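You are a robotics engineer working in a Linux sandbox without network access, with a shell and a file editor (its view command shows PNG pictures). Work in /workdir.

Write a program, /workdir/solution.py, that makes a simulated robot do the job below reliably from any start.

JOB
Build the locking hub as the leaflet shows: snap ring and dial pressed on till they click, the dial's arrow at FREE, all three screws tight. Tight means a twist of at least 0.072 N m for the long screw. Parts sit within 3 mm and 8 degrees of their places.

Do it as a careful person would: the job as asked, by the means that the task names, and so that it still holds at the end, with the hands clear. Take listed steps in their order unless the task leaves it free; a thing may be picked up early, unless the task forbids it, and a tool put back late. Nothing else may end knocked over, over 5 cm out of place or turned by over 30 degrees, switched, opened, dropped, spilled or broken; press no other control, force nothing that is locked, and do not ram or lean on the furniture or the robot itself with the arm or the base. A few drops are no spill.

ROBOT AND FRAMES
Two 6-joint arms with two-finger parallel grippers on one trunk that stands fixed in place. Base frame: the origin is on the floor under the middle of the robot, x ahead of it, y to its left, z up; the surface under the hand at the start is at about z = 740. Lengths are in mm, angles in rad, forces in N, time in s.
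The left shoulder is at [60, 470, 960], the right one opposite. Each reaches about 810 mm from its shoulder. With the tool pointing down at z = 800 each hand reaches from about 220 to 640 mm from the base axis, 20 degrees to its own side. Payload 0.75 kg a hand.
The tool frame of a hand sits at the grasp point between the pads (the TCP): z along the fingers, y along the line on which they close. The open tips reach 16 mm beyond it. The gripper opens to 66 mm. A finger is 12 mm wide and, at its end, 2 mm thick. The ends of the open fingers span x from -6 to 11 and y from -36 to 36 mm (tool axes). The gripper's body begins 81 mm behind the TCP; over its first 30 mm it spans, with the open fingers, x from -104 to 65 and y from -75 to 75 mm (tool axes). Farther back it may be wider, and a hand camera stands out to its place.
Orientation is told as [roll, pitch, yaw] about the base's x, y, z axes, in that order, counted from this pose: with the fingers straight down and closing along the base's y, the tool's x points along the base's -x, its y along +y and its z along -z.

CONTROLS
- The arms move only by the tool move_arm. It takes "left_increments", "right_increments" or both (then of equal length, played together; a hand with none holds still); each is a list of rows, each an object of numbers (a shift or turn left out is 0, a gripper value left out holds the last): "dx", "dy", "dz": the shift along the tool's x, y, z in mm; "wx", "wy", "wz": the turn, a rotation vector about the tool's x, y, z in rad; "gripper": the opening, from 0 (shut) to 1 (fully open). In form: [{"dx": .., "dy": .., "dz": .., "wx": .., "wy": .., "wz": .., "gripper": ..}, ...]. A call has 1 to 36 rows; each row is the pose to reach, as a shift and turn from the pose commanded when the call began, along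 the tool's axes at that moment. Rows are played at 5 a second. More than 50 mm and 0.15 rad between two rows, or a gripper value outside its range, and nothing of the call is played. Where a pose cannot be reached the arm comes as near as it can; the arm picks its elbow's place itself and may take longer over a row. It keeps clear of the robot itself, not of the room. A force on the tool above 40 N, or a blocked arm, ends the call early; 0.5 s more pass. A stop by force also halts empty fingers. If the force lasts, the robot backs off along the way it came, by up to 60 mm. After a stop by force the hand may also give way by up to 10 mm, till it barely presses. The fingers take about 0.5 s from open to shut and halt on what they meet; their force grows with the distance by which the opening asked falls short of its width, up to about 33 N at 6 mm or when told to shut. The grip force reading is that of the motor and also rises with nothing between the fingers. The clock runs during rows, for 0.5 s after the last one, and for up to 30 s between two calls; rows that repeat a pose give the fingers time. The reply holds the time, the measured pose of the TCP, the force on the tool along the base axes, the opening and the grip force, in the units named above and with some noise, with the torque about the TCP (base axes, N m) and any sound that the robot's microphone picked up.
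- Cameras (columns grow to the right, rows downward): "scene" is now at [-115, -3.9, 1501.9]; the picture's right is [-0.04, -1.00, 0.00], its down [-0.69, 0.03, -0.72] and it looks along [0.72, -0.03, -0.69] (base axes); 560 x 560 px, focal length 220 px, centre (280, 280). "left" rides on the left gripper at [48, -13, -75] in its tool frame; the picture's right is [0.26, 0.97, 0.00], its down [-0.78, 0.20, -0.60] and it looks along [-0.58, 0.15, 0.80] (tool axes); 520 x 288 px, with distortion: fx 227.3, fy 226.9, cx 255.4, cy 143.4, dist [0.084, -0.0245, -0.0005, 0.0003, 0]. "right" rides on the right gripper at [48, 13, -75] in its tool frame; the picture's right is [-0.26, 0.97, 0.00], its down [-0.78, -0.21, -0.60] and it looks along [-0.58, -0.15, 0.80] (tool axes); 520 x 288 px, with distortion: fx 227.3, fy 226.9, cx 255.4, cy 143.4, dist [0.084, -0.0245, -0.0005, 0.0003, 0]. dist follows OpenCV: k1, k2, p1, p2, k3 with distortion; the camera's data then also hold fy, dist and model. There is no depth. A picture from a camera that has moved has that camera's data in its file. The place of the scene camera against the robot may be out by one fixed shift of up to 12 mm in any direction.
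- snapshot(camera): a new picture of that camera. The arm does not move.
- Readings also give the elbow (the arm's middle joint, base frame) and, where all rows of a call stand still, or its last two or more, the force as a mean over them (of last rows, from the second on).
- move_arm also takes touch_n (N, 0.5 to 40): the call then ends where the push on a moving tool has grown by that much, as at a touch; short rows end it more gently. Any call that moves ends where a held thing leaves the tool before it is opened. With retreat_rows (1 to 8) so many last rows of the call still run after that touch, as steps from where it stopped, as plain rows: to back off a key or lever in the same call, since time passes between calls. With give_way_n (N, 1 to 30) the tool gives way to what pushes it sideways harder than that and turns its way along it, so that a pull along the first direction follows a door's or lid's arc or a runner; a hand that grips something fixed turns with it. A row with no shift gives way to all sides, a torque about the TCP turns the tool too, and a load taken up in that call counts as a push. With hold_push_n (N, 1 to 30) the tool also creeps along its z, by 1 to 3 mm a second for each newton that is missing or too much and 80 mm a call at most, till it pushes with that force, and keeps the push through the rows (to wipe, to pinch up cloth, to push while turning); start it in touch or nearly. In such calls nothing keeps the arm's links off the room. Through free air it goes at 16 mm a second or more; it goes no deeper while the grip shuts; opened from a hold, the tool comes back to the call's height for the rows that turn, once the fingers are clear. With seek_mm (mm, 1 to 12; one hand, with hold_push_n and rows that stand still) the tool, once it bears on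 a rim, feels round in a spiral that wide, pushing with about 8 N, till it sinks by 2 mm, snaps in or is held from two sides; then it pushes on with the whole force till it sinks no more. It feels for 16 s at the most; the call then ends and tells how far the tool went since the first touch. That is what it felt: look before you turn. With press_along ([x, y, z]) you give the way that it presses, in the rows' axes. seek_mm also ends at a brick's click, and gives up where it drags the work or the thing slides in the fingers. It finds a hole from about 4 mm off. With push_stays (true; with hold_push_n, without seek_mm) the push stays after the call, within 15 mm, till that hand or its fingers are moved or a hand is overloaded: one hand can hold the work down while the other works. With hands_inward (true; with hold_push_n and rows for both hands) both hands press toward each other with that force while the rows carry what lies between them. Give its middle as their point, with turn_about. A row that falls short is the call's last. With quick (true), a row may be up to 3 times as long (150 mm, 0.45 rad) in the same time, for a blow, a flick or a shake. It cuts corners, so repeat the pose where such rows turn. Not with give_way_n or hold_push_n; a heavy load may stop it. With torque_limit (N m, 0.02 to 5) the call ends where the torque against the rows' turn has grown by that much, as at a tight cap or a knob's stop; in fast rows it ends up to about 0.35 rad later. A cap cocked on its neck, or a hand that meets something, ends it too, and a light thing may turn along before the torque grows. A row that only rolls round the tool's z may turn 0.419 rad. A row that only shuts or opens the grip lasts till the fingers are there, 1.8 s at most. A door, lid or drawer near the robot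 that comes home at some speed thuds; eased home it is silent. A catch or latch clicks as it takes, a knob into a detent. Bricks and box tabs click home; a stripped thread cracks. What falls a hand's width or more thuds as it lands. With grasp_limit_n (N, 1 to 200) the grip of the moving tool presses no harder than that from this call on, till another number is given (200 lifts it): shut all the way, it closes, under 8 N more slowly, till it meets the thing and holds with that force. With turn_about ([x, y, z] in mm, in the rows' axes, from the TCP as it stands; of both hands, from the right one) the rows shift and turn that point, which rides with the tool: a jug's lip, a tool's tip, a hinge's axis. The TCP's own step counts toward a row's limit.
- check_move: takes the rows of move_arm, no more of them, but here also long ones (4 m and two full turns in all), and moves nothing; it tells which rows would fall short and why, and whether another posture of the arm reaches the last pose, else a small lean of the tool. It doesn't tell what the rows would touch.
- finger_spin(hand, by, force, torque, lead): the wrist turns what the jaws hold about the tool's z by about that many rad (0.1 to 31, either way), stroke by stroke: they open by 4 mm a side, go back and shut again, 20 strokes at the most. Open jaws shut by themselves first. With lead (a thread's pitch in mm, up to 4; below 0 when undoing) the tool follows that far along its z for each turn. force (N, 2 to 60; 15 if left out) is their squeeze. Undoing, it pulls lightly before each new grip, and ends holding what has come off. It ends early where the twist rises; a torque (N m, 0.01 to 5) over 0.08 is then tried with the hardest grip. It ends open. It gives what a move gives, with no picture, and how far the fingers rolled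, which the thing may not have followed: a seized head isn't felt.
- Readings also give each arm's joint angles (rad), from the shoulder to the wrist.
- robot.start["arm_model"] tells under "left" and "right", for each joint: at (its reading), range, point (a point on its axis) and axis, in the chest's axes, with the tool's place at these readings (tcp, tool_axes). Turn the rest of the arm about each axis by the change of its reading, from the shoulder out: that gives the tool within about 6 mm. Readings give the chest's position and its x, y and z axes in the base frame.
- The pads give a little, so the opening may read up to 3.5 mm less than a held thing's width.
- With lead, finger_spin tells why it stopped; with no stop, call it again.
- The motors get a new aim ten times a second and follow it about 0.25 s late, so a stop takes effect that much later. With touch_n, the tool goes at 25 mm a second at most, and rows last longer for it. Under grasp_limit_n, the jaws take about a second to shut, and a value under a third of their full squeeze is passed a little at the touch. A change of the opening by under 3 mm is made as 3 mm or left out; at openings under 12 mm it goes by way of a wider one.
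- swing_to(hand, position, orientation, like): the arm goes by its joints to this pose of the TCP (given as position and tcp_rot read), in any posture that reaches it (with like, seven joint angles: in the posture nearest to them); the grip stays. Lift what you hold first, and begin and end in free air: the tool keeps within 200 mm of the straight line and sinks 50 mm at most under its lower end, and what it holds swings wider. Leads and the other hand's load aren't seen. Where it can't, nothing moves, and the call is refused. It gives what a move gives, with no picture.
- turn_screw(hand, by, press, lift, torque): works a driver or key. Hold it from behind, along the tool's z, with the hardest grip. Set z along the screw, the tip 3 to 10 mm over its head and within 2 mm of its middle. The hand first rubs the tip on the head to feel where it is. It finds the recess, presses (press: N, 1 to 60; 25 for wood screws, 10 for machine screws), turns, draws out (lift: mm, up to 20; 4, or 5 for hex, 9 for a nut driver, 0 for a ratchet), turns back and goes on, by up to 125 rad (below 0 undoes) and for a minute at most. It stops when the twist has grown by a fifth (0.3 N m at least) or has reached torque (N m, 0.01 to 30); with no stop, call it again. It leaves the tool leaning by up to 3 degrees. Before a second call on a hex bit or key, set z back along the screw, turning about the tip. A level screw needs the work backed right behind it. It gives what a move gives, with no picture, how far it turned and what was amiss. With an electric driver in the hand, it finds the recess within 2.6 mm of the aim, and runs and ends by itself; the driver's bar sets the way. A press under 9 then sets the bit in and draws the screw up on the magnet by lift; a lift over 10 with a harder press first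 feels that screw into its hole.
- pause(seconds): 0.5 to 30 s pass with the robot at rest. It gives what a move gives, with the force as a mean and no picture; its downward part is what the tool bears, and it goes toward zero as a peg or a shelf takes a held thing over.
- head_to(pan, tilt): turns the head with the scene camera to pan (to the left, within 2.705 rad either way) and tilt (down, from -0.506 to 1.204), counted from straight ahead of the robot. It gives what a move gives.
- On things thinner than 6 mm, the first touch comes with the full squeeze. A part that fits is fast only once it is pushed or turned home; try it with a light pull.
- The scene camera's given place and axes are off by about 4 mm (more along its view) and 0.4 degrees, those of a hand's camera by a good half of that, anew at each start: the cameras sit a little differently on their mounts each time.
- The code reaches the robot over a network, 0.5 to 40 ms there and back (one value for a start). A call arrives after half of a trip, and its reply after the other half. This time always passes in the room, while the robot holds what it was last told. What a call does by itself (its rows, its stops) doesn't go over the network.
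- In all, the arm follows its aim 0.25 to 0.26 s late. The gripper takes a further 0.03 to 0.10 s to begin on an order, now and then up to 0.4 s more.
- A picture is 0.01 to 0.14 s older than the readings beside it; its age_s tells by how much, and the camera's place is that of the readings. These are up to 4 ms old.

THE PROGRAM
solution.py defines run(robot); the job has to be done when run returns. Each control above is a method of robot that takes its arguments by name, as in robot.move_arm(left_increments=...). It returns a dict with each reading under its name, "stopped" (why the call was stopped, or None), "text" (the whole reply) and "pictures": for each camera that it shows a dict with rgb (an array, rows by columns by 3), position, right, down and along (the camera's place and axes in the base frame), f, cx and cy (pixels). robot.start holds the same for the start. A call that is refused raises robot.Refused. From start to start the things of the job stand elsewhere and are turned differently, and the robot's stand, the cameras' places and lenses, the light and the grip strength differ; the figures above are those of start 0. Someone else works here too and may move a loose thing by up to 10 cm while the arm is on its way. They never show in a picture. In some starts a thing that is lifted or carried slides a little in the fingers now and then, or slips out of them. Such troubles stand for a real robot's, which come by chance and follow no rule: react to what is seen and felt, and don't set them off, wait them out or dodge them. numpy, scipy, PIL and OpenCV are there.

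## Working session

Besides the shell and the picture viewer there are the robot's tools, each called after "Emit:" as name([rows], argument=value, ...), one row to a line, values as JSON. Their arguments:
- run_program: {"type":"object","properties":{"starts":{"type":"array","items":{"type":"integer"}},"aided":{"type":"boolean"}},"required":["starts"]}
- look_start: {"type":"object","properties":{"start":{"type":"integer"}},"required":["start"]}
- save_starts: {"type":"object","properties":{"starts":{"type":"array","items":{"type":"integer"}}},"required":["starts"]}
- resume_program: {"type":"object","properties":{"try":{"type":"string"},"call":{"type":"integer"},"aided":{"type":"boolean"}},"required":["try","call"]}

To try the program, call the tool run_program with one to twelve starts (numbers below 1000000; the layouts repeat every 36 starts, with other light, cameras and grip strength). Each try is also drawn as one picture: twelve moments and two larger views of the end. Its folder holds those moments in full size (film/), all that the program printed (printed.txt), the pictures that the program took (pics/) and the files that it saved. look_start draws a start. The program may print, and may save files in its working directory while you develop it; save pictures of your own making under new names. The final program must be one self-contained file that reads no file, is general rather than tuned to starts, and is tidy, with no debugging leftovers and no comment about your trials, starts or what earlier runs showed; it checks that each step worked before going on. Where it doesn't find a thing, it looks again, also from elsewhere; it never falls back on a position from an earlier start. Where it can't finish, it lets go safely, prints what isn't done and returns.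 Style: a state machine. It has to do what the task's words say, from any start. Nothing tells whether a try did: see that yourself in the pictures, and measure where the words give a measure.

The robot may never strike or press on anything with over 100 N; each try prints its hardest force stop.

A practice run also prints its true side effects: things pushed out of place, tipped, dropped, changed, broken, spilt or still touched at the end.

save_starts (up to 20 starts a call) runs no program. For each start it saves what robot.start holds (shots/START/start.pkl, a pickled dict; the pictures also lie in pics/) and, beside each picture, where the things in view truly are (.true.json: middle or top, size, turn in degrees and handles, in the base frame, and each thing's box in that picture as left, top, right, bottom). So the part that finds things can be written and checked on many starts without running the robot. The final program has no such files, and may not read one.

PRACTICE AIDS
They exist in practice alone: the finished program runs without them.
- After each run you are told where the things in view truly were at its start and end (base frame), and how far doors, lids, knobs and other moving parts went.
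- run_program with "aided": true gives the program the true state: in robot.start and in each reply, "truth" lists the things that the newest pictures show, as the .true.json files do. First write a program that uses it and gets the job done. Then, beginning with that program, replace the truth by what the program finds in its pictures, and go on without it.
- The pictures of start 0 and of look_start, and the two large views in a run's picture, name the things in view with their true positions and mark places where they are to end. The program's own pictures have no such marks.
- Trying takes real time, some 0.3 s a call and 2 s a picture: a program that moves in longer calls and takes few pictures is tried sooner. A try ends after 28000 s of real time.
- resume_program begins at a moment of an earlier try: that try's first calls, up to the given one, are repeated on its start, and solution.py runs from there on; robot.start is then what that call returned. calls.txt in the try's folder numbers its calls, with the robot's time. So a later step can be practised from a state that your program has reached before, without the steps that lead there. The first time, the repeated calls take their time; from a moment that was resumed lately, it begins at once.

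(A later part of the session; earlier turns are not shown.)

```bash
cd /workdir; cat src/h_work.py
```

```text
# ---------------------------------------------------------------- the bench

OFFSET_DOUBT = np.array([0.03, 0.015, 0.02, 0.035, 0.04, 0.035, 8.0, 8.0, 5.0])
SIGHTING_DOUBT = [0.25, 0.25, 0.3, 0.003, 0.003, 0.002]
SURE, SEEN, FAINT, UNSEEN = 0.72, 0.55, 0.44, 0.33
ROOM = 22.0
TRUNK = block(np.eye(4), 886.0, half=(166, 800))
TABLE_TOP = block(pose([500, 0, 0]), TABLE, half=(900, 900))
HEAD_ROOM = block(pose([500, 0, 0]), 840.0, half=(900, 900))
FINGER_GAP = 17.0
OVER_COVER = 56.0
SHOVE_STEP, SHOVE_GAP = 4.0, 8.0


def keep_turn(part, T, like):
    """Of the poses in which a part looks just as at T, the one that is turned most like another."""
    turn = yaw_of(inv(T) @ like)
    return T @ pose(R=rot_z(turn - wrap(turn, part.period) if part.period else turn))


class Hold:
    """A part in a hand, with its pose in the tool's frame."""

    def __init__(self, part, pose, width):
        self.part, self.pose, self.width = part, pose, width

    def nose(self):
        return (self.pose @ self.part.nose)[:3, 3]


class Move:
    """How a part is taken next, and where to: to a place on the table, or, with none, to the hub at some turn."""

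    def __init__(self, worth, arm, grip, turn=0.0, place=None, dragged=False):
        self.worth, self.arm, self.grip, self.turn, self.place, self.dragged = worth, arm, grip, turn, place, dragged
        self.axes = None


NO_MOVE = Move(-9.0, None, None)


def best_move(moves):
    return max(moves, key=lambda move: move.worth, default=NO_MOVE)


class Bench:
    """What is known of the bench and of the arms' errors, and the ways that the hands can take over it."""

    def __init__(self, robot):
        left, right = self.arms = [Arm(robot, "left"), Arm(robot, "right")]
        left.partner, right.partner = right, left
        self.parts, self.driver, self.fitted = list_parts(), make_driver(), []
        self.base, self.sightings = Thing(BASE, None), []
        self.floors, self.holders, self.tall = [], {}, [HEAD_ROOM]
        self.tabletop, self.margin = None, None
        self.setbacks, self.chance = 0, np.random.default_rng(0)

    def loose(self):
        return [part for part in (*self.parts, self.driver) if part not in self.fitted]

    def whim(self, shape=()):
        """Something to add to the worth of choices, so that after a setback another one gets its turn."""
        return self.chance.normal(0, min(0.06 * self.setbacks, 0.25), shape)

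    # -- room

    def outline(self, part, shrink=0.0):
        hull = part.hull(part.pose)
        middle = hull.mean(0)
        if lying(part.pose):
            along = rot_z(np.arctan2(part.pose[1, 2], part.pose[0, 2]))
            return block(pose(middle, along), hull[:, 2].max(), half=(part.height / 2, part.radius))
        return block(pose(middle), hull[:, 2].max() - shrink, np.hypot(*(hull - middle)[:, :2].T).max() - shrink)

    def surroundings(self, without=None):
        """All that the hands have to keep clear of, but for the hub."""
        loose = [part for part in self.loose() if part is not without and part.pose is not None]
        return [TABLE_TOP, TRUNK, *self.floors, *self.holders.values(), *self.tall, *map(self.outline, loose)]

    def hub(self, shrink=0.0):
        """The hub as far as it is built."""
        if self.base.pose is None:
            return []
        T = self.base.pose
        return [block(T, FLANGE - 18, half=(59, 71)), block(T, FLANGE - shrink, 48), block(T, FLANGE + 33 - shrink, 9),
                *[self.outline(part, shrink) for part in self.fitted]]

    def blocks(self, without=None):
        return self.surroundings(without) + self.hub()

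    def grounds(self):
        """What a part could rest on."""
        plate = block(self.base.pose, FLANGE - 22, half=(59, 71))
        return np.array([TABLE_TOP, *self.floors, plate, block(self.base.pose, FLANGE, 48)])

    def grounded(self, part):
        """A part's pose, moved onto what it rests on if it was measured a little over or under that."""
        hull, grounds = part.hull(part.pose), self.grounds()
        lowest = hull[hull[:, 2].argmin()]
        place = lowest if part.leans(part.pose) else hull.mean(0)
        rises = grounds[gaps(np.r_[place[:2], TABLE - 1], grounds) < 0, 6] - lowest[2]
        rise = min(rises[rises > rises.max() - 7], key=abs)
        return shifted(part.pose, UP * rise) if -7 < rise < 10 and part is not self.driver else part.pose

    def routes(self, arm, T, opening):
        """Paths to a pose: those with room enough, from the lowest on, and at last the roomiest."""
        points, blocks = bulk(arm, opening or 0.0), self.blocks(arm.held and arm.held.part)

        def room(poses):
            return np.minimum(clearance(poses, points, blocks), apart(poses, points, arm.partner) - 10.0).min()

        tight, routes = min(ROOM, room(np.array([arm.tool, T])) + 5.0), []
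        for detour, levels in (([], (0, *range(810, 1021, 30))), ([arm.rest], (0, 900, 990))):
            for level in levels:
                stops = [arm.raised(arm.tool, level), *detour, arm.raised(T, level)]
                across = [q for a, b in zip(stops, stops[1:]) for q in arm.joint_path(arm.joints(a), arm.joints(b))]
                path = arm.line_path(arm.tool, stops[0], 25.0) + across + arm.line_path(stops[-1], T, 20.0)
                routes.append((min(room(np.array([arm.true_pose(q) for q in across])), ROOM if level or detour else tight), path))
                if routes[-1][0] >= ROOM:
                    yield path
                    if level > 880:
                        break
        yield max(routes, key=lambda route: route[0])[1]

    def travel(self, arm, goals, opening=None):
        """Takes a hand, over everything on the way, to a pose or to the first of some poses that it can get to."""
        blocks, first = self.blocks(arm.held and arm.held.part), None
        if not len(goals):
            raise Trouble("there is no room for the hand")
        for T in np.reshape(goals, (-1, 4, 4))[:10]:
            narrow = arm.held or clearance(T, bulk(arm, opening or 0.0), blocks) < ROOM - 5.0
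            near = arm.raised(T, T[2, 3] + 20.0) if narrow else T
            paths = self.routes(arm, near, opening)
            first = first or (T, narrow, next(self.routes(arm, near, opening)))
            path = next(filter(arm.can_follow, paths), None)
            if path:
                break
        else:
            T, narrow, path = first
            say('  NO CHECKED WAY')
        stopped = arm.follow(path, opening)
        if stopped == OUT_OF_REACH or narrow and not stopped:
            stopped = norm(arm.miss(T, PINCH)) > 60.0 or arm.line(T, 8.0)
        if stopped and (stopped != OUT_OF_REACH or norm(arm.miss(T, PINCH)) > 12.0):
            raise Trouble("the hand was stopped on its way")
        return T

    def park(self, arm):
        self.travel(arm, arm.rest)

    def use(self, arm):
        """Clears the other hand out of this one's way."""
        other = arm.partner
        if other.tool[1, 3] * -other.sign < 370 or other.tool[2, 3] < 940:
            self.park(other)

    # -- the hub, and the arms' errors

    def landmarks(self):
        """What the hub is known by in a picture, and the rest of it."""
        marks = [part for part in self.fitted if part.shape in (BODY, CLUTCH, CAM, COVER)]
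        return [self.base, *marks], [part for part in self.fitted if part not in marks]

    def locate(self, arm, picture, q, span, sigmas, hiding=()):
        """Finds the hub in a picture taken with joints q, and takes that into the estimate of the arms' errors."""
        marks, rest = self.landmarks()
        doubts = {picture: doubt(sigmas, picture, self.base.pose)}
        found = peaks(BASE, picture, [self.base.pose], span, 4, self.fitted)
        starts = [self.base.pose @ inv(T) @ picture.pose for T in found]
        fit = max((Fit(marks, [picture], doubts, (8, 5, 3, 2), {picture: start}, hiding=[*rest, *hiding])
                   for start in starts), key=Fit.score)
        say('  hub', arm.side, 'pic', picture.index, 'score %.2f' % fit.score(), untwist(inv(self.base.pose) @ picture.pose @ inv(fit.poses[picture]) @ self.base.pose) * DEG)
        note(fit)
        if fit.score() < SEEN:
            return None
        picture.pose = fit.poses[picture]
        covariance = 0.3 * fit.covariance(picture) + doubt(SIGHTING_DOUBT, picture, self.base.pose)
        self.sightings.append((arm, q, inv(picture.pose) @ self.base.pose, np.linalg.inv(np.linalg.cholesky(covariance))))
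        return picture.pose

    def calibrate(self, base_doubt=1e-3):
        """Finds the arms' errors, and the base's place if that is in doubt, from all sightings of the hub."""
        base = np.r_[self.base.pose[:2, 3], yaw_of(self.base.pose)]
        scale, believed = np.r_[OFFSET_DOUBT, OFFSET_DOUBT, base_doubt * np.array([1, 1, 0.01])], np.r_[np.zeros(18), base]

        def misses(x):
            self.base.pose = pose([x[18], x[19], FLANGE], rot_z(x[20]))
            for arm, offsets in zip(self.arms, (x[:9], x[9:18])):
                arm.offsets, arm.trim = offsets, np.eye(4)
            world = inv(self.base.pose)
            return np.concatenate([(x - believed) / scale] + [weight @ untwist(seen @ world @ arm.true_pose(q) @ arm.mount)
                                                              for arm, q, seen, weight in self.sightings])

        start = np.r_[self.arms[0].offsets, self.arms[1].offsets, base]
        left = misses(least_squares(misses, start, x_scale=scale, loss="soft_l1", f_scale=2.0, max_nfev=12).x)
        say('  calibrated', len(self.sightings), 'rms %.2f' % np.sqrt((left[21:] ** 2).mean()), *[arm.offsets * np.r_[[100] * 6, 1, 1, 1] for arm in self.arms], self.base.pose[:2, 3])
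        for arm in self.arms:
            arm.set_trim(np.eye(4))

    # -- plans

    def free_spots(self, part, dragged):
        """Free places on the table that a part can be carried or dragged to: the roomiest near a few handy points."""
        grid, blocks = self.tabletop, self.blocks(part)[1:]
        room = np.minimum(gaps(grid, blocks).min(1), self.margin - 25.0) - part.radius
        wishes = self.base.pose[:3, 3] * [1, 0, 1] + [[-150, y, 0] for y in (0, 90, -90, 220, -220, 380, -380)]
        merits = [np.minimum(room, 45) - 0.3 * np.linalg.norm(grid - wish, axis=1) - 1e6 * (room < 14) for wish in wishes]
        if dragged:
            way = part.pose[:3, 3] + np.linspace(0, 1, 24)[:, None, None] * (grid - part.pose[:3, 3])
            rooms = gaps(way, blocks).min(2) - part.radius
            barred = (rooms.min(0) < np.minimum(rooms[0] - 1.0, 7.0)) | (room < 10)
            merits = [np.minimum(room, 25) - np.linalg.norm(grid - arm.shoulder, axis=1) - 1e6 * barred
                      - cost * np.linalg.norm(grid - part.pose[:3, 3], axis=1) for arm in self.arms for cost in (0.2, 0.5, 0.7)]
        return [pose(grid[k]) for k in sorted({int(merit.argmax()) for merit in merits if merit.max() > -1e5})]

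    def comfort(self, part, poses, lift, opening):
        """For each arm, how comfortable these poses are for the hand that takes a part."""
        outside, hub = self.surroundings(part), self.hub(1.5)
        return np.array([ease(arm, poses, lift, hand_points(opening), outside, hub) for arm in self.arms])

    def route(self, part):
        """The first move of the best way to bring a part home: at once, or set down once or twice on the way."""
        grips, worth, lifts = all_grips(part)

        def turned(E):
            return np.array([np.roll(E, -k, 1) for k in range(len(HEADINGS))])

        def both(A, B, allowed=lifts):
            return np.where((np.minimum(A, B) >= 0) & allowed, np.minimum(A, B) + 0.15 * np.maximum(A, B) + worth, -9)

        def best(value, step=1, spot=None, dragged=False):
            value = value + self.whim(value.shape) / 2 + self.whim((2, 1, 1))
            k, side, heading, j = np.unravel_index(value.argmax(), value.shape)
            place = None if spot is None else spot @ TURNS[k]
            return Move(value.max(), self.arms[side], grips[heading, j], HEADINGS[k * step], place, dragged)

        here = self.comfort(part, part.pose @ grips, self.lift(part) + 5, part.opening)
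        here = np.minimum(here, np.maximum(here - 1.2 * abs((part.pose @ grips)[..., 2, 1]), 0))
        step = max(1, round(part.period / HEADINGS[1]))
        homes = turned(self.comfort(part, self.goal(part, part.free) @ grips, part.entry - part.free + 25, part.span + 4))[::step]
        moves = [best(both(here, homes), step)]
        if moves[0].worth < 1.5 and part.shape is not SCREW:
            slides = not lifts.all() and part.pose[2, 3] < TABLE + 4
            spots = [(spot, dragged) for dragged in (False, True)[:1 + slides] for spot in self.free_spots(part, dragged)]
            tables = [turned(self.comfort(part, spot @ grips, 30, part.opening)) for spot, _ in spots]
            last = [both(E, homes.max(0)).max((1, 2, 3)) for E in tables]
            slight = (abs(wrap(HEADINGS - yaw_of(part.pose))) < 0.6)[:, None, None, None]
            for (spot, dragged), E, end in zip(spots, tables, last):
                first = both(here, E, slight if dragged else lifts)
                further = [(E, end), max(zip(tables, last), key=lambda pair: pair[1].max())]
                later = np.array([max(np.minimum(both(A, B).max((1, 2, 3)), e).max() for B, e in further) for A in E])
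                toil = dragged * norm((spot - part.pose)[:2, 3]) / 1000
                for cost, onward in ((0.35 + toil, end[:, None, None, None]), (0.7 + toil, later[:, None, None, None])):
                    moves.append(best(np.minimum(first, onward) + 0.1 * (first + onward - 4) - cost, 1, spot, dragged))
        return best_move(moves)

    def raising(self, part, T):
        """The first move for a rod that lies at T: slantwise to the hub or to stand on the table, or else to lie handier."""
        grips, moves = lying_grips(part, T), []
        slantwise = grips[:, 2, 2] < -0.48

        def comfort(places, lift=30.0):
            return self.comfort(part, places[:, None] @ grips, lift, part.opening)

        def low(places):
            E = comfort(places)
            return E + 0.7 * (E >= 0)

        release = part.free + max(part.low - min(map(tips_height, grips[slantwise])), 0)
        homes = np.where(slantwise, comfort(self.goal(part, release) @ TURNS, part.entry - release + 25), -1)
        here, options = low(T[None]), [(0.0, [None] * len(TURNS), homes)]
        for spot in self.free_spots(part, False):
            places = np.array([part.laid(turn[:3, :3] @ T[:3, :3], spot[:3, 3]) for turn in TURNS])
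            onward = np.minimum(low(places), homes.max(1, keepdims=True)).max((0, 2))
            options.append((0.7, places, np.minimum(low(places), onward[:, None])))
            if part.shape is PIN:
                options.append((0.4, spot @ TURNS, np.where(slantwise, comfort(spot @ TURNS), -1)))
        for cost, places, E in options:
            value = np.where(np.minimum(here, E) >= 0, np.minimum(here, E) + 0.15 * (here + E - 4), -9) - cost
            value += 0.6 * -grips[:, 2, 2] * slantwise + self.whim(value.shape) / 2
            side, k, j = np.unravel_index(value.argmax(), value.shape)
            moves.append(Move(value.max(), self.arms[side], grips[j], HEADINGS[k], places[k]))
        return best_move(moves)

    def shove_along(self, part, way):
        """The longest and handiest push along a direction that the shut fingertips can give a part."""
        middle, points, others = part.hull(part.pose).mean(0), hand_points(0.0), self.blocks(part)
        steps, moves = np.outer(np.arange(-part.radius - 45, 60, SHOVE_STEP), way), []
        rooms = gaps(middle + steps[steps @ way > 0], others[1:]).min(1) - part.radius
        most = first_of(rooms < min(rooms[0] - 2.0, 6.0))
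        for arm, turn, lean in product(self.arms, np.arange(-0.6, 0.61, 0.15), LEANS[1::2] if most > 6 else []):
            T = pinch_pose(middle + UP * 0.2 * part.height, arm.azimuth(middle) + turn, lean)
            poses = shifted(np.tile(T, (len(steps), 1, 1)), steps)
            poses = poses[max((clearance(poses, points, [self.outline(part)]) < 6.0).argmax() - 1, 0):][:most]
            comfort = ease(arm, poses, 20, points, others, self.hub())
            count = first_of(comfort < 0)
            if count > 6:
                moves.append(Move(count / 10 + comfort[:count].mean() - 0.3 * lean, arm, inv(part.pose) @ poses[0],
                                  place=shifted(part.pose, way * (SHOVE_STEP * (count - 1) - SHOVE_GAP))))
        return best_move(moves)

    def shoving(self, part):
        """For a part that no hand can take: the push that leaves it best placed."""
        start, moves = part.pose, [self.shove_along(part, polar(1.0, angle)) for angle in HEADINGS[::2]]
        for move in moves:
            if move.arm:
                part.pose, remoteness = move.place, min(norm(move.place[:3, 3] - arm.shoulder) for arm in self.arms)
                move.worth, part.pose = max(self.route(part).worth, -0.8) + 0.1 * move.worth + 1 - remoteness / 500, start
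        return best_move(moves)

    def way_down(self, arm, grip):
        """The handiest place at which the held part can be stood on the table with this grip."""
        part, moves = arm.held.part, []
        for spot in self.free_spots(part, False):
            comfort = ease(arm, spot @ TURNS @ grip, 30, hand_points(part.opening), self.surroundings(), self.hub())
            moves.append(Move(comfort.max() + self.whim(), arm, grip, 0.0, spot @ TURNS[comfort.argmax()]))
        return best_move(moves)

    def finger_stroke(self, screw):
        """The hand and the poses with which the fingers turn a screw farthest in one stroke."""
        T = self.goal(screw, OVER_COVER - screw.low)
        points, blocks = hand_points(FINGER_GAP), self.surroundings()
        strokes = [(arm, lean, longest_arc(arm, swing(arm, T, grip_pose(screw, 0, lean)), points, blocks, 4.0))
                   for arm in self.arms for lean in LEANS[2:]]
        arm, _, poses = max(strokes, key=lambda stroke: min(SWING_STEP * len(stroke[2]), 2.0) - stroke[1] + self.whim())
        say('  stroke', arm.side, 'lean', _, 'span', round(np.degrees(SWING_STEP * len(poses))))
        return arm, poses[max(len(poses) // 2 - 18, 0):][:36]

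    def driver_grip(self, screws):
        """The grip on the driver with which it is likeliest to get these screws tight."""
        driver, blocks, moves = self.driver, self.surroundings(self.driver), []
        for arm in self.arms:
            for lean in np.arange(0.3, 1.16, 0.05):
                grips = np.array([grip_pose(driver, heading, lean) for heading in HEADINGS])
                comfort = ease(arm, driver.pose @ grips, 50, hand_points(driver.opening), blocks, self.hub())
                arcs = [longest_arc(arm, swing(arm, self.goal(screw, driver.entry), grips[0], driver.give),
                                    hand_points(driver.span), blocks, 2.0) for screw in screws]
                for grip, value in zip(grips[comfort > 0], comfort[comfort > 0]):
                    odds = [screw.prospect(arc @ inv(grip))[0] for screw, arc in zip(screws, arcs)]
                    worth = sum(odds) + max(odds) + 0.2 * min(value, 1.4) - 0.15 * lean
                    moves.append(Move(worth + self.whim() / 6, arm, grip))
        return best_move(moves)

    def driver_arc(self, arm, screw):
        """The poses through which the held driver can sweep clockwise on a screw."""
        poses = swing(arm, self.goal(screw, self.driver.entry), inv(arm.held.pose), self.driver.give)
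        return longest_arc(arm, poses, hand_points(arm.width), self.surroundings(), -1.0) @ arm.held.pose

    def cover_handle(self, arm, cover):
        """The screw hole by which, and the tool's axes with which, the shut fingertips can best turn the cover.

        The hole that lies square to the lugs tips the cover least.
        """
        options = []
        for place, lean in product(SCREW_PLACES, LEANS[5:]):
            hole = place + UP * cover.height
            poses = np.array([pinch_pose(apply(cover.pose, hole), heading, lean) for heading in HEADINGS])
            comfort = ease(arm, poses, 20, hand_points(0.0), self.surroundings(cover), self.hub())
            worth = comfort + 0.5 * abs(poses[:, :3, 1] @ unit(np.cross(UP, place))) - 0.5 * lean - abs(place[1]) / 25
            options += [(value + self.whim(), (hole, T[:3, :3])) for value, T in zip(worth, poses)]
        return best_of(options)[1]

    def lift(self, part):
        """How far a part must rise to be clear of what it stands in or on."""
        blocks = np.array(self.blocks(part))
        under = gaps(np.r_[part.pose[:2, 3], TABLE - 1], blocks) < 0
        return max(20.0, blocks[under, 6].max() + 8.0 - part.pose[2, 3])

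    def goal(self, part, height, turn=0.0):
        """The pose of a part that is lined up with its mate, at a height over the flange."""
        mate = next((other for other in self.fitted if other.shape is part.mate), self.base)
        frame = self.base.pose if mate is self.base else mate.pose @ inv(mate.home)
        place = apply(frame, [*part.home[:2, 3], part.entry])
        return pose([place[0], place[1], FLANGE + height], rot_z(yaw_of(self.base.pose) + turn))

    def vantage(self, arm, part, R):
        """Poses with about these axes from which the hand's camera sees a part a little from the side, the best first."""
        blocks, clutter, hull = self.blocks(), Clutter(self.blocks(part)), part.hull(part.pose)
        P = np.vstack([hull[1::2], 0.3 * hull[::2] + 0.7 * hull[1::2], 0.7 * hull[::2] + 0.3 * hull[1::2]])
        top, views = apply(part.pose, [0, 0, (0.5 if lying(part.pose) else 0.8) * part.height]), []
        for turn, nod, side, ahead in product((0, 0.5, -0.5), (0, 0.3, 0.55), (45, -45), (0, 14)):
            axes = rot_z(turn) @ R @ rot_y(nod)
            T = watch_pose(arm, axes, top + axes @ [-ahead, side, 0], 135 + part.radius, blocks)
            seen = np.mean([arm.sees(T, P + shift) for shift in 5 * np.vstack([np.eye(3), -np.eye(3)])], 0)
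            seen = (seen * ~clutter.hides(P, apply(T, arm.mount[:3, 3]))).mean()
            views.append((abs(turn) + 0.8 * nod + T[2, 3] / 100 - 4 * seen - 0.1 * min(arm.slack(T), 0) + 3 * self.whim(), T))
        return ranked(views)

    def views_down(self, arm, point):
        """Poses from which a hand's camera looks down on a point from close by, each with how far it is from plumb."""
        points, blocks, views = hand_points(OPENING), self.blocks(), []
        for heading, lean, ahead in product(HEADINGS[::2], np.arange(-1.0, 0.5, 0.1), (-18, 0, 18)):
            R, sight = tool_axes(heading, lean), np.array([ahead, 0.0, 38.0]) - arm.mount[:3, 3]
            T = pose(point - R @ (arm.mount[:3, 3] + sight), R)
            views.append((np.arccos(-unit(sight) @ R[2]) + 0.001 * abs(ahead) + self.whim() / 3, T))
        return [(cost, T) for cost, T in views if arm.slack(T) > 4 and clearance(T, points, blocks) > 8]

    def posts(self, arm, target, unlike=None):
        """Where the other hand can watch this one at work on a point, the best first; maybe unlike a camera's place."""
        eye, points, blocks = arm.partner, hand_points(OPENING)[::2, :3], self.blocks(arm.held and arm.held.part)
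        hand = apply(arm.tool, points)
        hand, spindle, posts = np.vstack([hand, hand + UP * 50, hand - UP * 25]), [self.hub()[2]], []
        off_centre = norm((target - self.base.pose[:3, 3])[:2]) > 8
        for distance in (200, 225, 250, 300):
            for turn, lean, T in viewpoints(eye, (target + self.base.pose[:3, 3]) / 2, distance, blocks):
                room, ray = cdist(apply(T, points), hand).min(), unit(apply(T, eye.mount[:3, 3]) - target)
                crosswise = abs(unit(ray[:2]) @ arm.tool[:2, 1])
                hidden = off_centre and gaps(target + ray * np.arange(15, 60, 5)[:, None], spindle).min() < 8
                worth = min(room, 62) / 10 + 2 * crosswise - 2 * hidden - 2 * abs(lean - 0.45) - 0.4 * abs(turn) - distance / 80
                if unlike is not None:
                    worth += 8 * min(norm(ray - unit(unlike - target)), 0.7)
                posts.append((3 * self.whim() - worth, T))
        return ranked(posts)
```

```bash
cd /workdir; cat src/i_survey.py
```

```text
# ---------------------------------------------------------------- finding things

FAR_VIEWS = [(0.0, 0.0, 210), (-0.8, 0.3, 210), (0.8, 0.3, 210), (0.0, 0.45, 300)]
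NEAR_VIEWS = [(0.0, 0.6, 150), (-0.8, 0.3, 150), (0.8, 0.3, 150)]
OVERLOOKS = [(200, 560, 0.25), (200, 490, 0.8), (200, 350, 0.25), (200, 210, 0.25), (200, 70, 0.8), (200, 70, 0.25),
             (330, 70, -0.3), (400, 140, -0.3), (470, 210, -0.3), (470, 140, 0.8), (470, 280, 0.8), (470, 350, -0.3),
             (470, 420, -0.3), (470, 490, -0.3), (330, 490, -0.3), (330, 350, -0.3)]
CELL = 3.0
TILE = 20
GRID = np.stack(np.meshgrid(np.arange(170, 900, CELL), np.arange(-760, 760, CELL), TABLE, indexing="ij"), -1)[:, :, 0]
FAR_OFF = np.array([1.5, 1.5, 1.5, 0.006, 0.006, 0.006])
RESTING = np.array([6.0, 6.0, 3.0, 0.012, 0.012, 0.15])
IN_HOLDER = np.array([6.0, 6.0, 3.0, 0.04, 0.04, 0.03])
LEANING = np.array([6.0, 6.0, 4.0, 0.1, 0.1, 0.15])
TILTS = [rot_exp(polar(tilt, a)) for tilt in (0.22, 0.48) for a in np.arange(8) * np.pi / 4]


def view_worth(picture, P):
    """How well a picture shows these points: best from near and from above, and not at all if they are hidden."""
    ray = picture.pose[:3, 3] - P
    distance = np.linalg.norm(ray, axis=-1)
    return picture.clear(picture.project(P)) * (ray[..., 2] / distance) * np.minimum(300.0 / distance, 1.3) ** 2


def best_views(pictures, P, count=3, hiding=()):
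    """The few pictures that show some points best and well; one at least."""
    views = []
    for picture in pictures:
        worth = view_worth(picture, P)
        for other in hiding if worth.any() else ():
            worth = worth * (1 - 0.7 * other.shape.hides(P, picture.pose[:3, 3]))
        views.append((-worth.mean() * (worth > 0).mean() * (worth.max() > 0.15), picture))
    return ranked(views)[:np.clip(sum(cost < -0.03 for cost, _ in views), 1, count)]


def table_colour(pictures, middle):
    """The commonest colour of the table round a point, as one camera sees it."""
    P = GRID[::4, ::4][np.linalg.norm((GRID[::4, ::4] - middle) / [200, 450, 1e3], np.inf, -1) < 1]
    worth = np.array([view_worth(picture, P) for picture in pictures])
    tones = np.array([sample(picture.tones, picture.project(P[None]))[0] for picture in pictures])
    tones = tones[worth.argmax(0), np.arange(len(P))][worth.max(0) > 0.2]
    alike = cdist(*[tones - 0.8 * (tones @ LIGHT)[:, None]] * 2) < 4.0
    return np.median(tones[alike[alike.sum(1).argmax()]], 0)


def table_maps(pictures, middle):
    """Tells for the grid where it has the colour of the table round a point, where that of wood, and where edges show.

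    From here on, the pictures' tones count from the table's.
    """
    usual = {side: table_colour([picture for picture in pictures if picture.side == side], middle) for side in ("left", "right")}
    worth = np.array([view_worth(picture, GRID) for picture in pictures])
    good, votes = worth > np.maximum(0.5 * worth.max(0), 0.08), 0.0
    for picture, counts in zip(pictures, good):
        picture.tones -= usual[picture.side]
        change = ndimage.gaussian_filter(picture.tones, (0.8, 0.8, 0))
        light = change @ LIGHT
        alike = np.linalg.norm(change - light[..., None], axis=-1) < 5.5
        alike &= abs(light - np.median(np.append(light[alike], 0))) < 30.0
        edgy = np.hypot(*picture.slopes).max(-1) * (picture.blocked == 0) > 3.0
        marks = np.float32(np.dstack([alike, change @ BLUE < -28.0, ndimage.maximum_filter(edgy, 9)]))
        votes = votes + counts * np.moveaxis(sample(marks, picture.project(GRID)), -1, 0)
    return votes > np.array([0.6, 0.6, 0.45])[:, None, None] * good.sum(0)


def table_margin(bare):
    """How far the grid's points lie inside the table's edge."""
    patches, _ = ndimage.label(ndimage.binary_opening(bare, iterations=4))
    largest = patches == np.bincount(patches[patches > 0]).argmax()
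    inside = cv2.fillConvexPoly(np.zeros(bare.shape, np.uint8), cv2.convexHull(cv2.findNonZero(np.uint8(largest))), 1)
    return CELL * ndimage.distance_transform_edt(np.pad(inside, 1))[1:-1, 1:-1]


def footprint(mask, half, turns, allowed):
    """The pose of the rectangle on the table that a mask over the grid fills best, with none of it round about."""
    ticks = np.arange(-int(norm(half) / CELL) - 5, int(norm(half) / CELL) + 6) * CELL
    P, found = np.stack(np.meshgrid(ticks, ticks, -1e3, indexing="ij"), -1)[:, :, 0], []
    for turn in turns:
        depth = gaps(P, [block(pose(R=rot_z(turn)), 0.0, half=half)])[..., 0]
        inside, outside = (depth > -25) & (depth < -2), (depth > 2) & (depth < 12)
        value = allowed * cv2.filter2D(mask.astype(np.float32), -1, inside / inside.sum() - outside / outside.sum())
        found.append((-value.max(), pose(GRID.reshape(-1, 3)[value.argmax()], rot_z(turn))))
    return ranked(found)[0]


def likely_places(shape, attitudes, pictures, floor, wanted, count):
    """The poses over the wanted points of the grid at which a shape's outline lies best on the pictures' edges."""
    value = np.zeros((len(attitudes), 3, *wanted.shape))
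    for row, column in product(range(0, wanted.shape[0], TILE), range(0, wanted.shape[1], TILE)):
        tile = np.s_[row:row + TILE, column:column + TILE]
        P = floor[tile][wanted[tile]]
        for (j, picture), (k, A) in product(enumerate(best_views(pictures, P) if len(P) else []), enumerate(attitudes)):
            value[k, j][tile][wanted[tile]] = agreement(shape, picture, shifted(A, P.mean(0)), P - P.mean(0))
    value = np.sort(ndimage.maximum_filter(value, (1, 1, 3, 3)) + 0.1 * value, 1)
    value = 0.65 * value[:, 2] + 0.35 * value[:, 1]
    best = value.max(0) * wanted
    tops = np.argwhere((best == ndimage.maximum_filter(best, 9)) & (best > 0.15))
    return ranked((-best[i, j], shifted(attitudes[value[:, i, j].argmax()], floor[i, j])) for i, j in tops)[:count]


def rod_bonus(fit, rod):
    """What adds to a rod's score: lying, it is not of wood and its edges end with it; a pin that stands is dark."""
    views = {view: view.pose @ fit.between(view, rod) for view in fit.poses if isinstance(view, Picture)}
    axis = np.arange(3, 24, 3)[None, :, None] * UP
    tones = np.array([np.median(sample(view.tones, view.project(apply(T, axis)))[0], 0) for view, T in views.items()])
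    if lying(fit.poses[rod]):
        length = rod.shape.tubes[0, 5] + 4.0
        onward = np.mean([agreement(rod.shape, view, T, np.outer([-length, length], T[:3, 2])) for view, T in views.items()], 0)
        return -0.25 * np.mean(tones @ BLUE < -15.0) - max(onward.max() - 0.12, 0)
    return (rod.shape is PIN) * (0.35 * np.mean(abs(tones @ LIGHT + 52.0) < 16.0) - 0.2)


def confirm(shape, pictures, guesses, span, sigmas, period=0.0, hiding=()):
    """The score and the pose of a shape near some guesses, by the pictures that show that place best."""
    outline, count = shape.outline(1e3 * UP + 300.0), 5 if shape is PIN else 3
    views, found = best_views(pictures, apply(guesses[0], outline[::5, :3]), count, hiding), []
    for start in spots(shape, views[:1], guesses, span, sigmas, period, 3 + len(guesses) // 4, hiding)[:4] + guesses[:1]:
        thing = Thing(shape, start)
        doubts = {thing: doubt(sigmas, thing, pose(start[:3, 3])), **{view: doubt(FAR_OFF, view, start) for view in views}}
        fit = Fit([thing], views, doubts, (4, 2), hiding=hiding)
        found.append((fit.score(least=0.4 * count * len(outline)) + rod_bonus(fit, thing), fit.poses[thing]))
    return best_of(found)


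class Survey(Bench):
    """Finds the base, the parts and what they stand on, in pictures from the hands' cameras."""

    def __init__(self, robot):
        super().__init__(robot)
        self.area, self.stores = None, {}

    def overlook(self, arm, x, y, heading=0.25):
        """A picture from high over a place on the arm's side of the table; after a setback, from a little elsewhere."""
        T = pose([x + abs(120 * self.whim()), -arm.sign * (y + abs(200 * self.whim())), 965], tool_axes(heading * arm.sign, 0))
        self.use(arm)
        self.travel(arm, arm.leant(T, arm.mount[:3, 3]), OPENING)
        return arm.look(arm.partner)

    def find_base(self):
        """Looks for the base from over the table, from one place after another; tells which arm saw it."""
        for (x, y), arm in product(((220, 130), (360, 130), (300, 320)), self.arms):
            picture = self.overlook(arm, x, y)
            guesses = [pose([x + 210, -arm.sign * (y - 110), FLANGE], rot_z(turn)) for turn in (0, 0.09, -0.09)]
            score, found = spot(BASE, [picture], guesses, 160, [15, 15, 15, 0.07, 0.07, 0.1], tries=10)
            say('base pic', picture.index, 'score %.2f' % score, untwist(found) * DEG)
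            if score > SEEN:
                self.base.pose, self.sightings = pose([*found[:2, 3], FLANGE], rot_z(yaw_of(found))), []
                return arm
        raise Trouble("the base is not found")

    def gauge(self, arm, wishes, base_doubt=1e-3):
        """Measures an arm's errors by looking at the base from several sides."""
        self.use(arm)
        for wish in wishes:
            known = any(hand is arm for hand, *_ in self.sightings)
            views = [(abs(np.array([turn, lean, distance]) - wish) @ [1, 2, 0.012] + self.whim(), T)
                     for distance in range(150, 331, 30)
                     for turn, lean, T in viewpoints(arm, self.base.pose[:3, 3], distance, self.blocks())]
            self.travel(arm, ranked(views), OPENING)
            span, sigmas = (16, [6, 6, 6, 0.04, 0.04, 0.04]) if known else (60, [20, 20, 15, 0.08, 0.08, 0.1])
            self.locate(arm, arm.look(), arm.q, span, sigmas)
            self.calibrate(base_doubt)
        if sum(hand is arm for hand, *_ in self.sightings) < 3:
            raise Trouble("the base is not seen well")

    def survey(self):
        """Looks over the whole table, and finds what stands on it."""
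        for arm in self.arms:
            arm.set_trim(np.eye(4))
        pictures = [self.overlook(arm, *place) for arm in self.arms for place in OVERLOOKS]
        bare, wood, edgy = table_maps(pictures, self.base.pose[:3, 3])
        if not self.find_fixtures(pictures, bare, wood) and not self.floors:
            raise Trouble("the board and the screws' holder are not found")
        self.find_parts(pictures, edgy)

    def find_fixtures(self, pictures, bare, wood):
        """Finds the table's edge, the board, the screws' holder and the leaflet; tells whether it did."""
        margin, turns, sigmas = table_margin(bare), np.arange(-1.55, 1.6, 0.05), [10, 10, 2, 0.005, 0.005, 0.05]
        guess = footprint(wood & (margin > 0), (75, 100), turns, margin > 50)
        first, board = best_of(confirm(BOARD, pictures, [guess @ pose(R=rot_z(turn))], 16, sigmas) for turn in (0, np.pi))
        beside = gaps(GRID, [block(board, FLANGE, half=(75, 100))])[..., 0] > 10
        guess = footprint(wood & beside & (margin > 0), (30, 70), turns, margin > 50)
        second, holder = confirm(HOLDER, pictures, [guess @ pose(R=rot_z(turn)) for turn in (0, 0.08, -0.08)], 25, sigmas)
        behind = (margin > 0) & (GRID[..., 0] > self.base.pose[0, 3] + 150)
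        leaflet = footprint(~bare, (96, 210), np.arange(-0.5, 0.51, 0.04), behind)
        say('fixtures %.2f %.2f' % (first, second), *[np.r_[T[:3, 3], np.degrees(yaw_of(T))] for T in (board, holder, leaflet)])
        self.found = board, holder, leaflet
        if min(first, second) < SEEN:
            return False
        board, holder = (pose([*T[:2, 3], TABLE], rot_z(yaw_of(T))) for T in (board, holder))
        self.stores = {WASHER: [board @ pose([-35, 10, 24])], SNAP_RING: [board @ pose([-40, -60, 24])],
                       PIN: [board @ pose([x, 69.6, 12]) for x in (-35.4, 35.4)],
                       SCREW: [holder @ pose([0, y, 12]) for y in (-40, 0, 40)]}
        self.floors = [block(board, TABLE + 12, half=(75, 100)), block(board @ pose([0, 70, 0]), TABLE + 18, half=(50, 14)),
                       block(self.stores[WASHER][0], TABLE + 24, 11), block(self.stores[SNAP_RING][0], TABLE + 24, 8),
                       block(holder, TABLE + 12, half=(30, 70))]
        self.holders[SCREW] = block(holder, TABLE + 52, half=(15, 60))
        self.tall = [block(leaflet, TABLE + 53 * (k + 1), half=(105 - 17 * k, 230)) for k in range(5)]
        self.area, sparse = (margin > 10) & (GRID[..., 0] < 780), np.s_[::5, ::5]
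        self.tabletop, self.margin = GRID[sparse][self.area[sparse]], margin[sparse][self.area[sparse]]
        return True

    def others(self, part):
        """What a part cannot stand in the midst of."""
        known = [other for other in (*self.parts, self.driver) if other.pose is not None and other is not part]
        holders = [holder for shape, holder in self.holders.items() if shape is not part.shape]
        return [block(self.base.pose, FLANGE + 33, 14), *self.tall, *holders, *map(self.outline, known)]

    def possible(self, part, T):
        hull = part.hull(T)
        if lying(T) and gaps(hull.mean(0), self.grounds()[1:]).min() < 1.5:
            return False
        on_hub = part.dropped and hull[:, 2].min() > FLANGE - 3
        return on_hub or gaps(np.r_[hull.mean(0)[:2], TABLE], self.others(part)).min() > 0.4 * part.radius

    def in_store(self, part, T):
        return any(norm((T - store)[:3, 3]) < 9 and not lying(T) for store in self.stores.get(part.shape, []))

    def credit(self, part, T):
        """What adds to the score of a part's pose: that its store is there, less the times that it was doubted there."""
        return 0.15 * self.in_store(part, T) - 0.12 * sum(norm((part.hull(T).mean(0) - place)[:2]) < 10 for place in part.doubted)

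    def weigh_up(self, part, pictures, guesses, floor):
        """The scores and the poses of a part near some guesses. Beside a step, it may lean on that."""
        hiding = [Clutter(self.blocks(part))]
        found = [confirm(part.shape, pictures, [T], 9, LEANING if part.leans(T) else RESTING, part.period, hiding) for T in guesses]
        found = [(score + self.credit(part, T), T) for score, T in found if self.possible(part, T)]
        for k, T in enumerate(ranked((-score, T) for score, T in found if score > 0.18)[:4]):
            place = part.hull(T).mean(0)
            heights = floor[np.hypot(*(floor - place)[..., :2].T).T < part.radius + 22][:, 2]
            if np.ptp(heights) > 0 and not part.rod and (k == 0 or best_of(found)[0] < SURE):
                guesses = [part.laid(R, [*place[:2], heights.min()]) for R in TILTS]
                score, S = confirm(part.shape, pictures, guesses, 15, LEANING, part.period, hiding)
                found += [(score - 0.04, S)] * bool(part.leans(S) and self.possible(part, S))
        return found

    def seek_on_hub(self, part, pictures):
        """The scores and the poses of a part that may have fallen on the hub."""
        axes = part.attitudes()[-1] if part.rod else [np.eye(3), *TILTS]
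        places = [self.base.pose[:3, 3] + UP * height for height in np.arange(part.entry, max(part.entry - 30, -3), -7.0)]
        return [confirm(part.shape, pictures, [part.laid(R, place) for R in axes], 48, LEANING, part.period) for place in places]

    def follow_lead(self, part):
        """Takes a part to be at the next place at which it may have been seen."""
        part.leads = [T for T in part.leads if self.possible(part, T)]
        part.pose = part.leads.pop(0) if part.leads else None
        if part is self.driver and part.pose is not None:
            self.holders[DRIVER] = block(part.pose, TABLE + 40, 36)

    def doubt_place(self, part, gone=False):
        """Lets the other places at which a part may have been seen have their turn, and this one last or not at all."""
        part.doubted += [part.hull(part.pose).mean(0)] * part.rod
        if part.leads or gone:
            part.leads += [part.pose] * (not gone)
            self.follow_lead(part)

    def find_parts(self, pictures, edgy):
        """Finds each loose part: where it was, or else, the large ones first, in its store or anywhere on the table."""
        grounds, to_edge = self.grounds(), CELL * ndimage.distance_transform_edt(~edgy)
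        floor = GRID + UP * np.where(gaps(GRID - UP, grounds) < 0, grounds[:, 6] - TABLE, 0).max(-1, keepdims=True)
        for part in self.loose():
            score, T = best_of(self.weigh_up(part, pictures, [] if part.pose is None else [part.pose], floor))
            if part.pose is not None: say(' expected', part.name, '%.2f' % score); part.score = score
            part.pose = T if score > SEEN else None
        for part in sorted((part for part in self.loose() if part.pose is None), key=lambda part: -part.radius):
            wanted = self.area & (to_edge < part.radius) & (gaps(GRID, self.others(part)).min(-1) > 0.5 * part.radius)
            found = self.weigh_up(part, pictures, self.stores.get(part.shape, []), floor)
            for axes in part.attitudes():
                if best_of(found)[0] < SURE:
                    attitudes = [part.laid(R, np.zeros(3)) for R in axes]
                    places = likely_places(part.shape, attitudes, pictures, floor, wanted, 6 + len(axes))
                    found += self.weigh_up(part, pictures, places, floor)
            if part.dropped and best_of(found)[0] < SURE:
                found += self.seek_on_hub(part, pictures)
            part.leads, least = [], max(UNSEEN, best_of(found)[0] - 0.25)
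            for T in ranked((-score, T) for score, T in found if score > least):
                if len(part.leads) < 5 and all(norm((T - lead)[:2, 3]) > 12 for lead in part.leads):
                    part.leads.append(T)
            if best_of(found)[0] > SEEN:
                self.follow_lead(part)
            part.score = best_of(found)[0]; say(' sought', part.name, '%.2f' % part.score, len(part.leads), None if part.pose is None else (np.round(part.pose[:3, 3]), round(np.degrees(tilt_of(part.pose)))), '' if part.pose is None else truth_of(self, part, part.pose))
        for part in self.loose():
            if part.pose is None:
                self.follow_lead(part)
```

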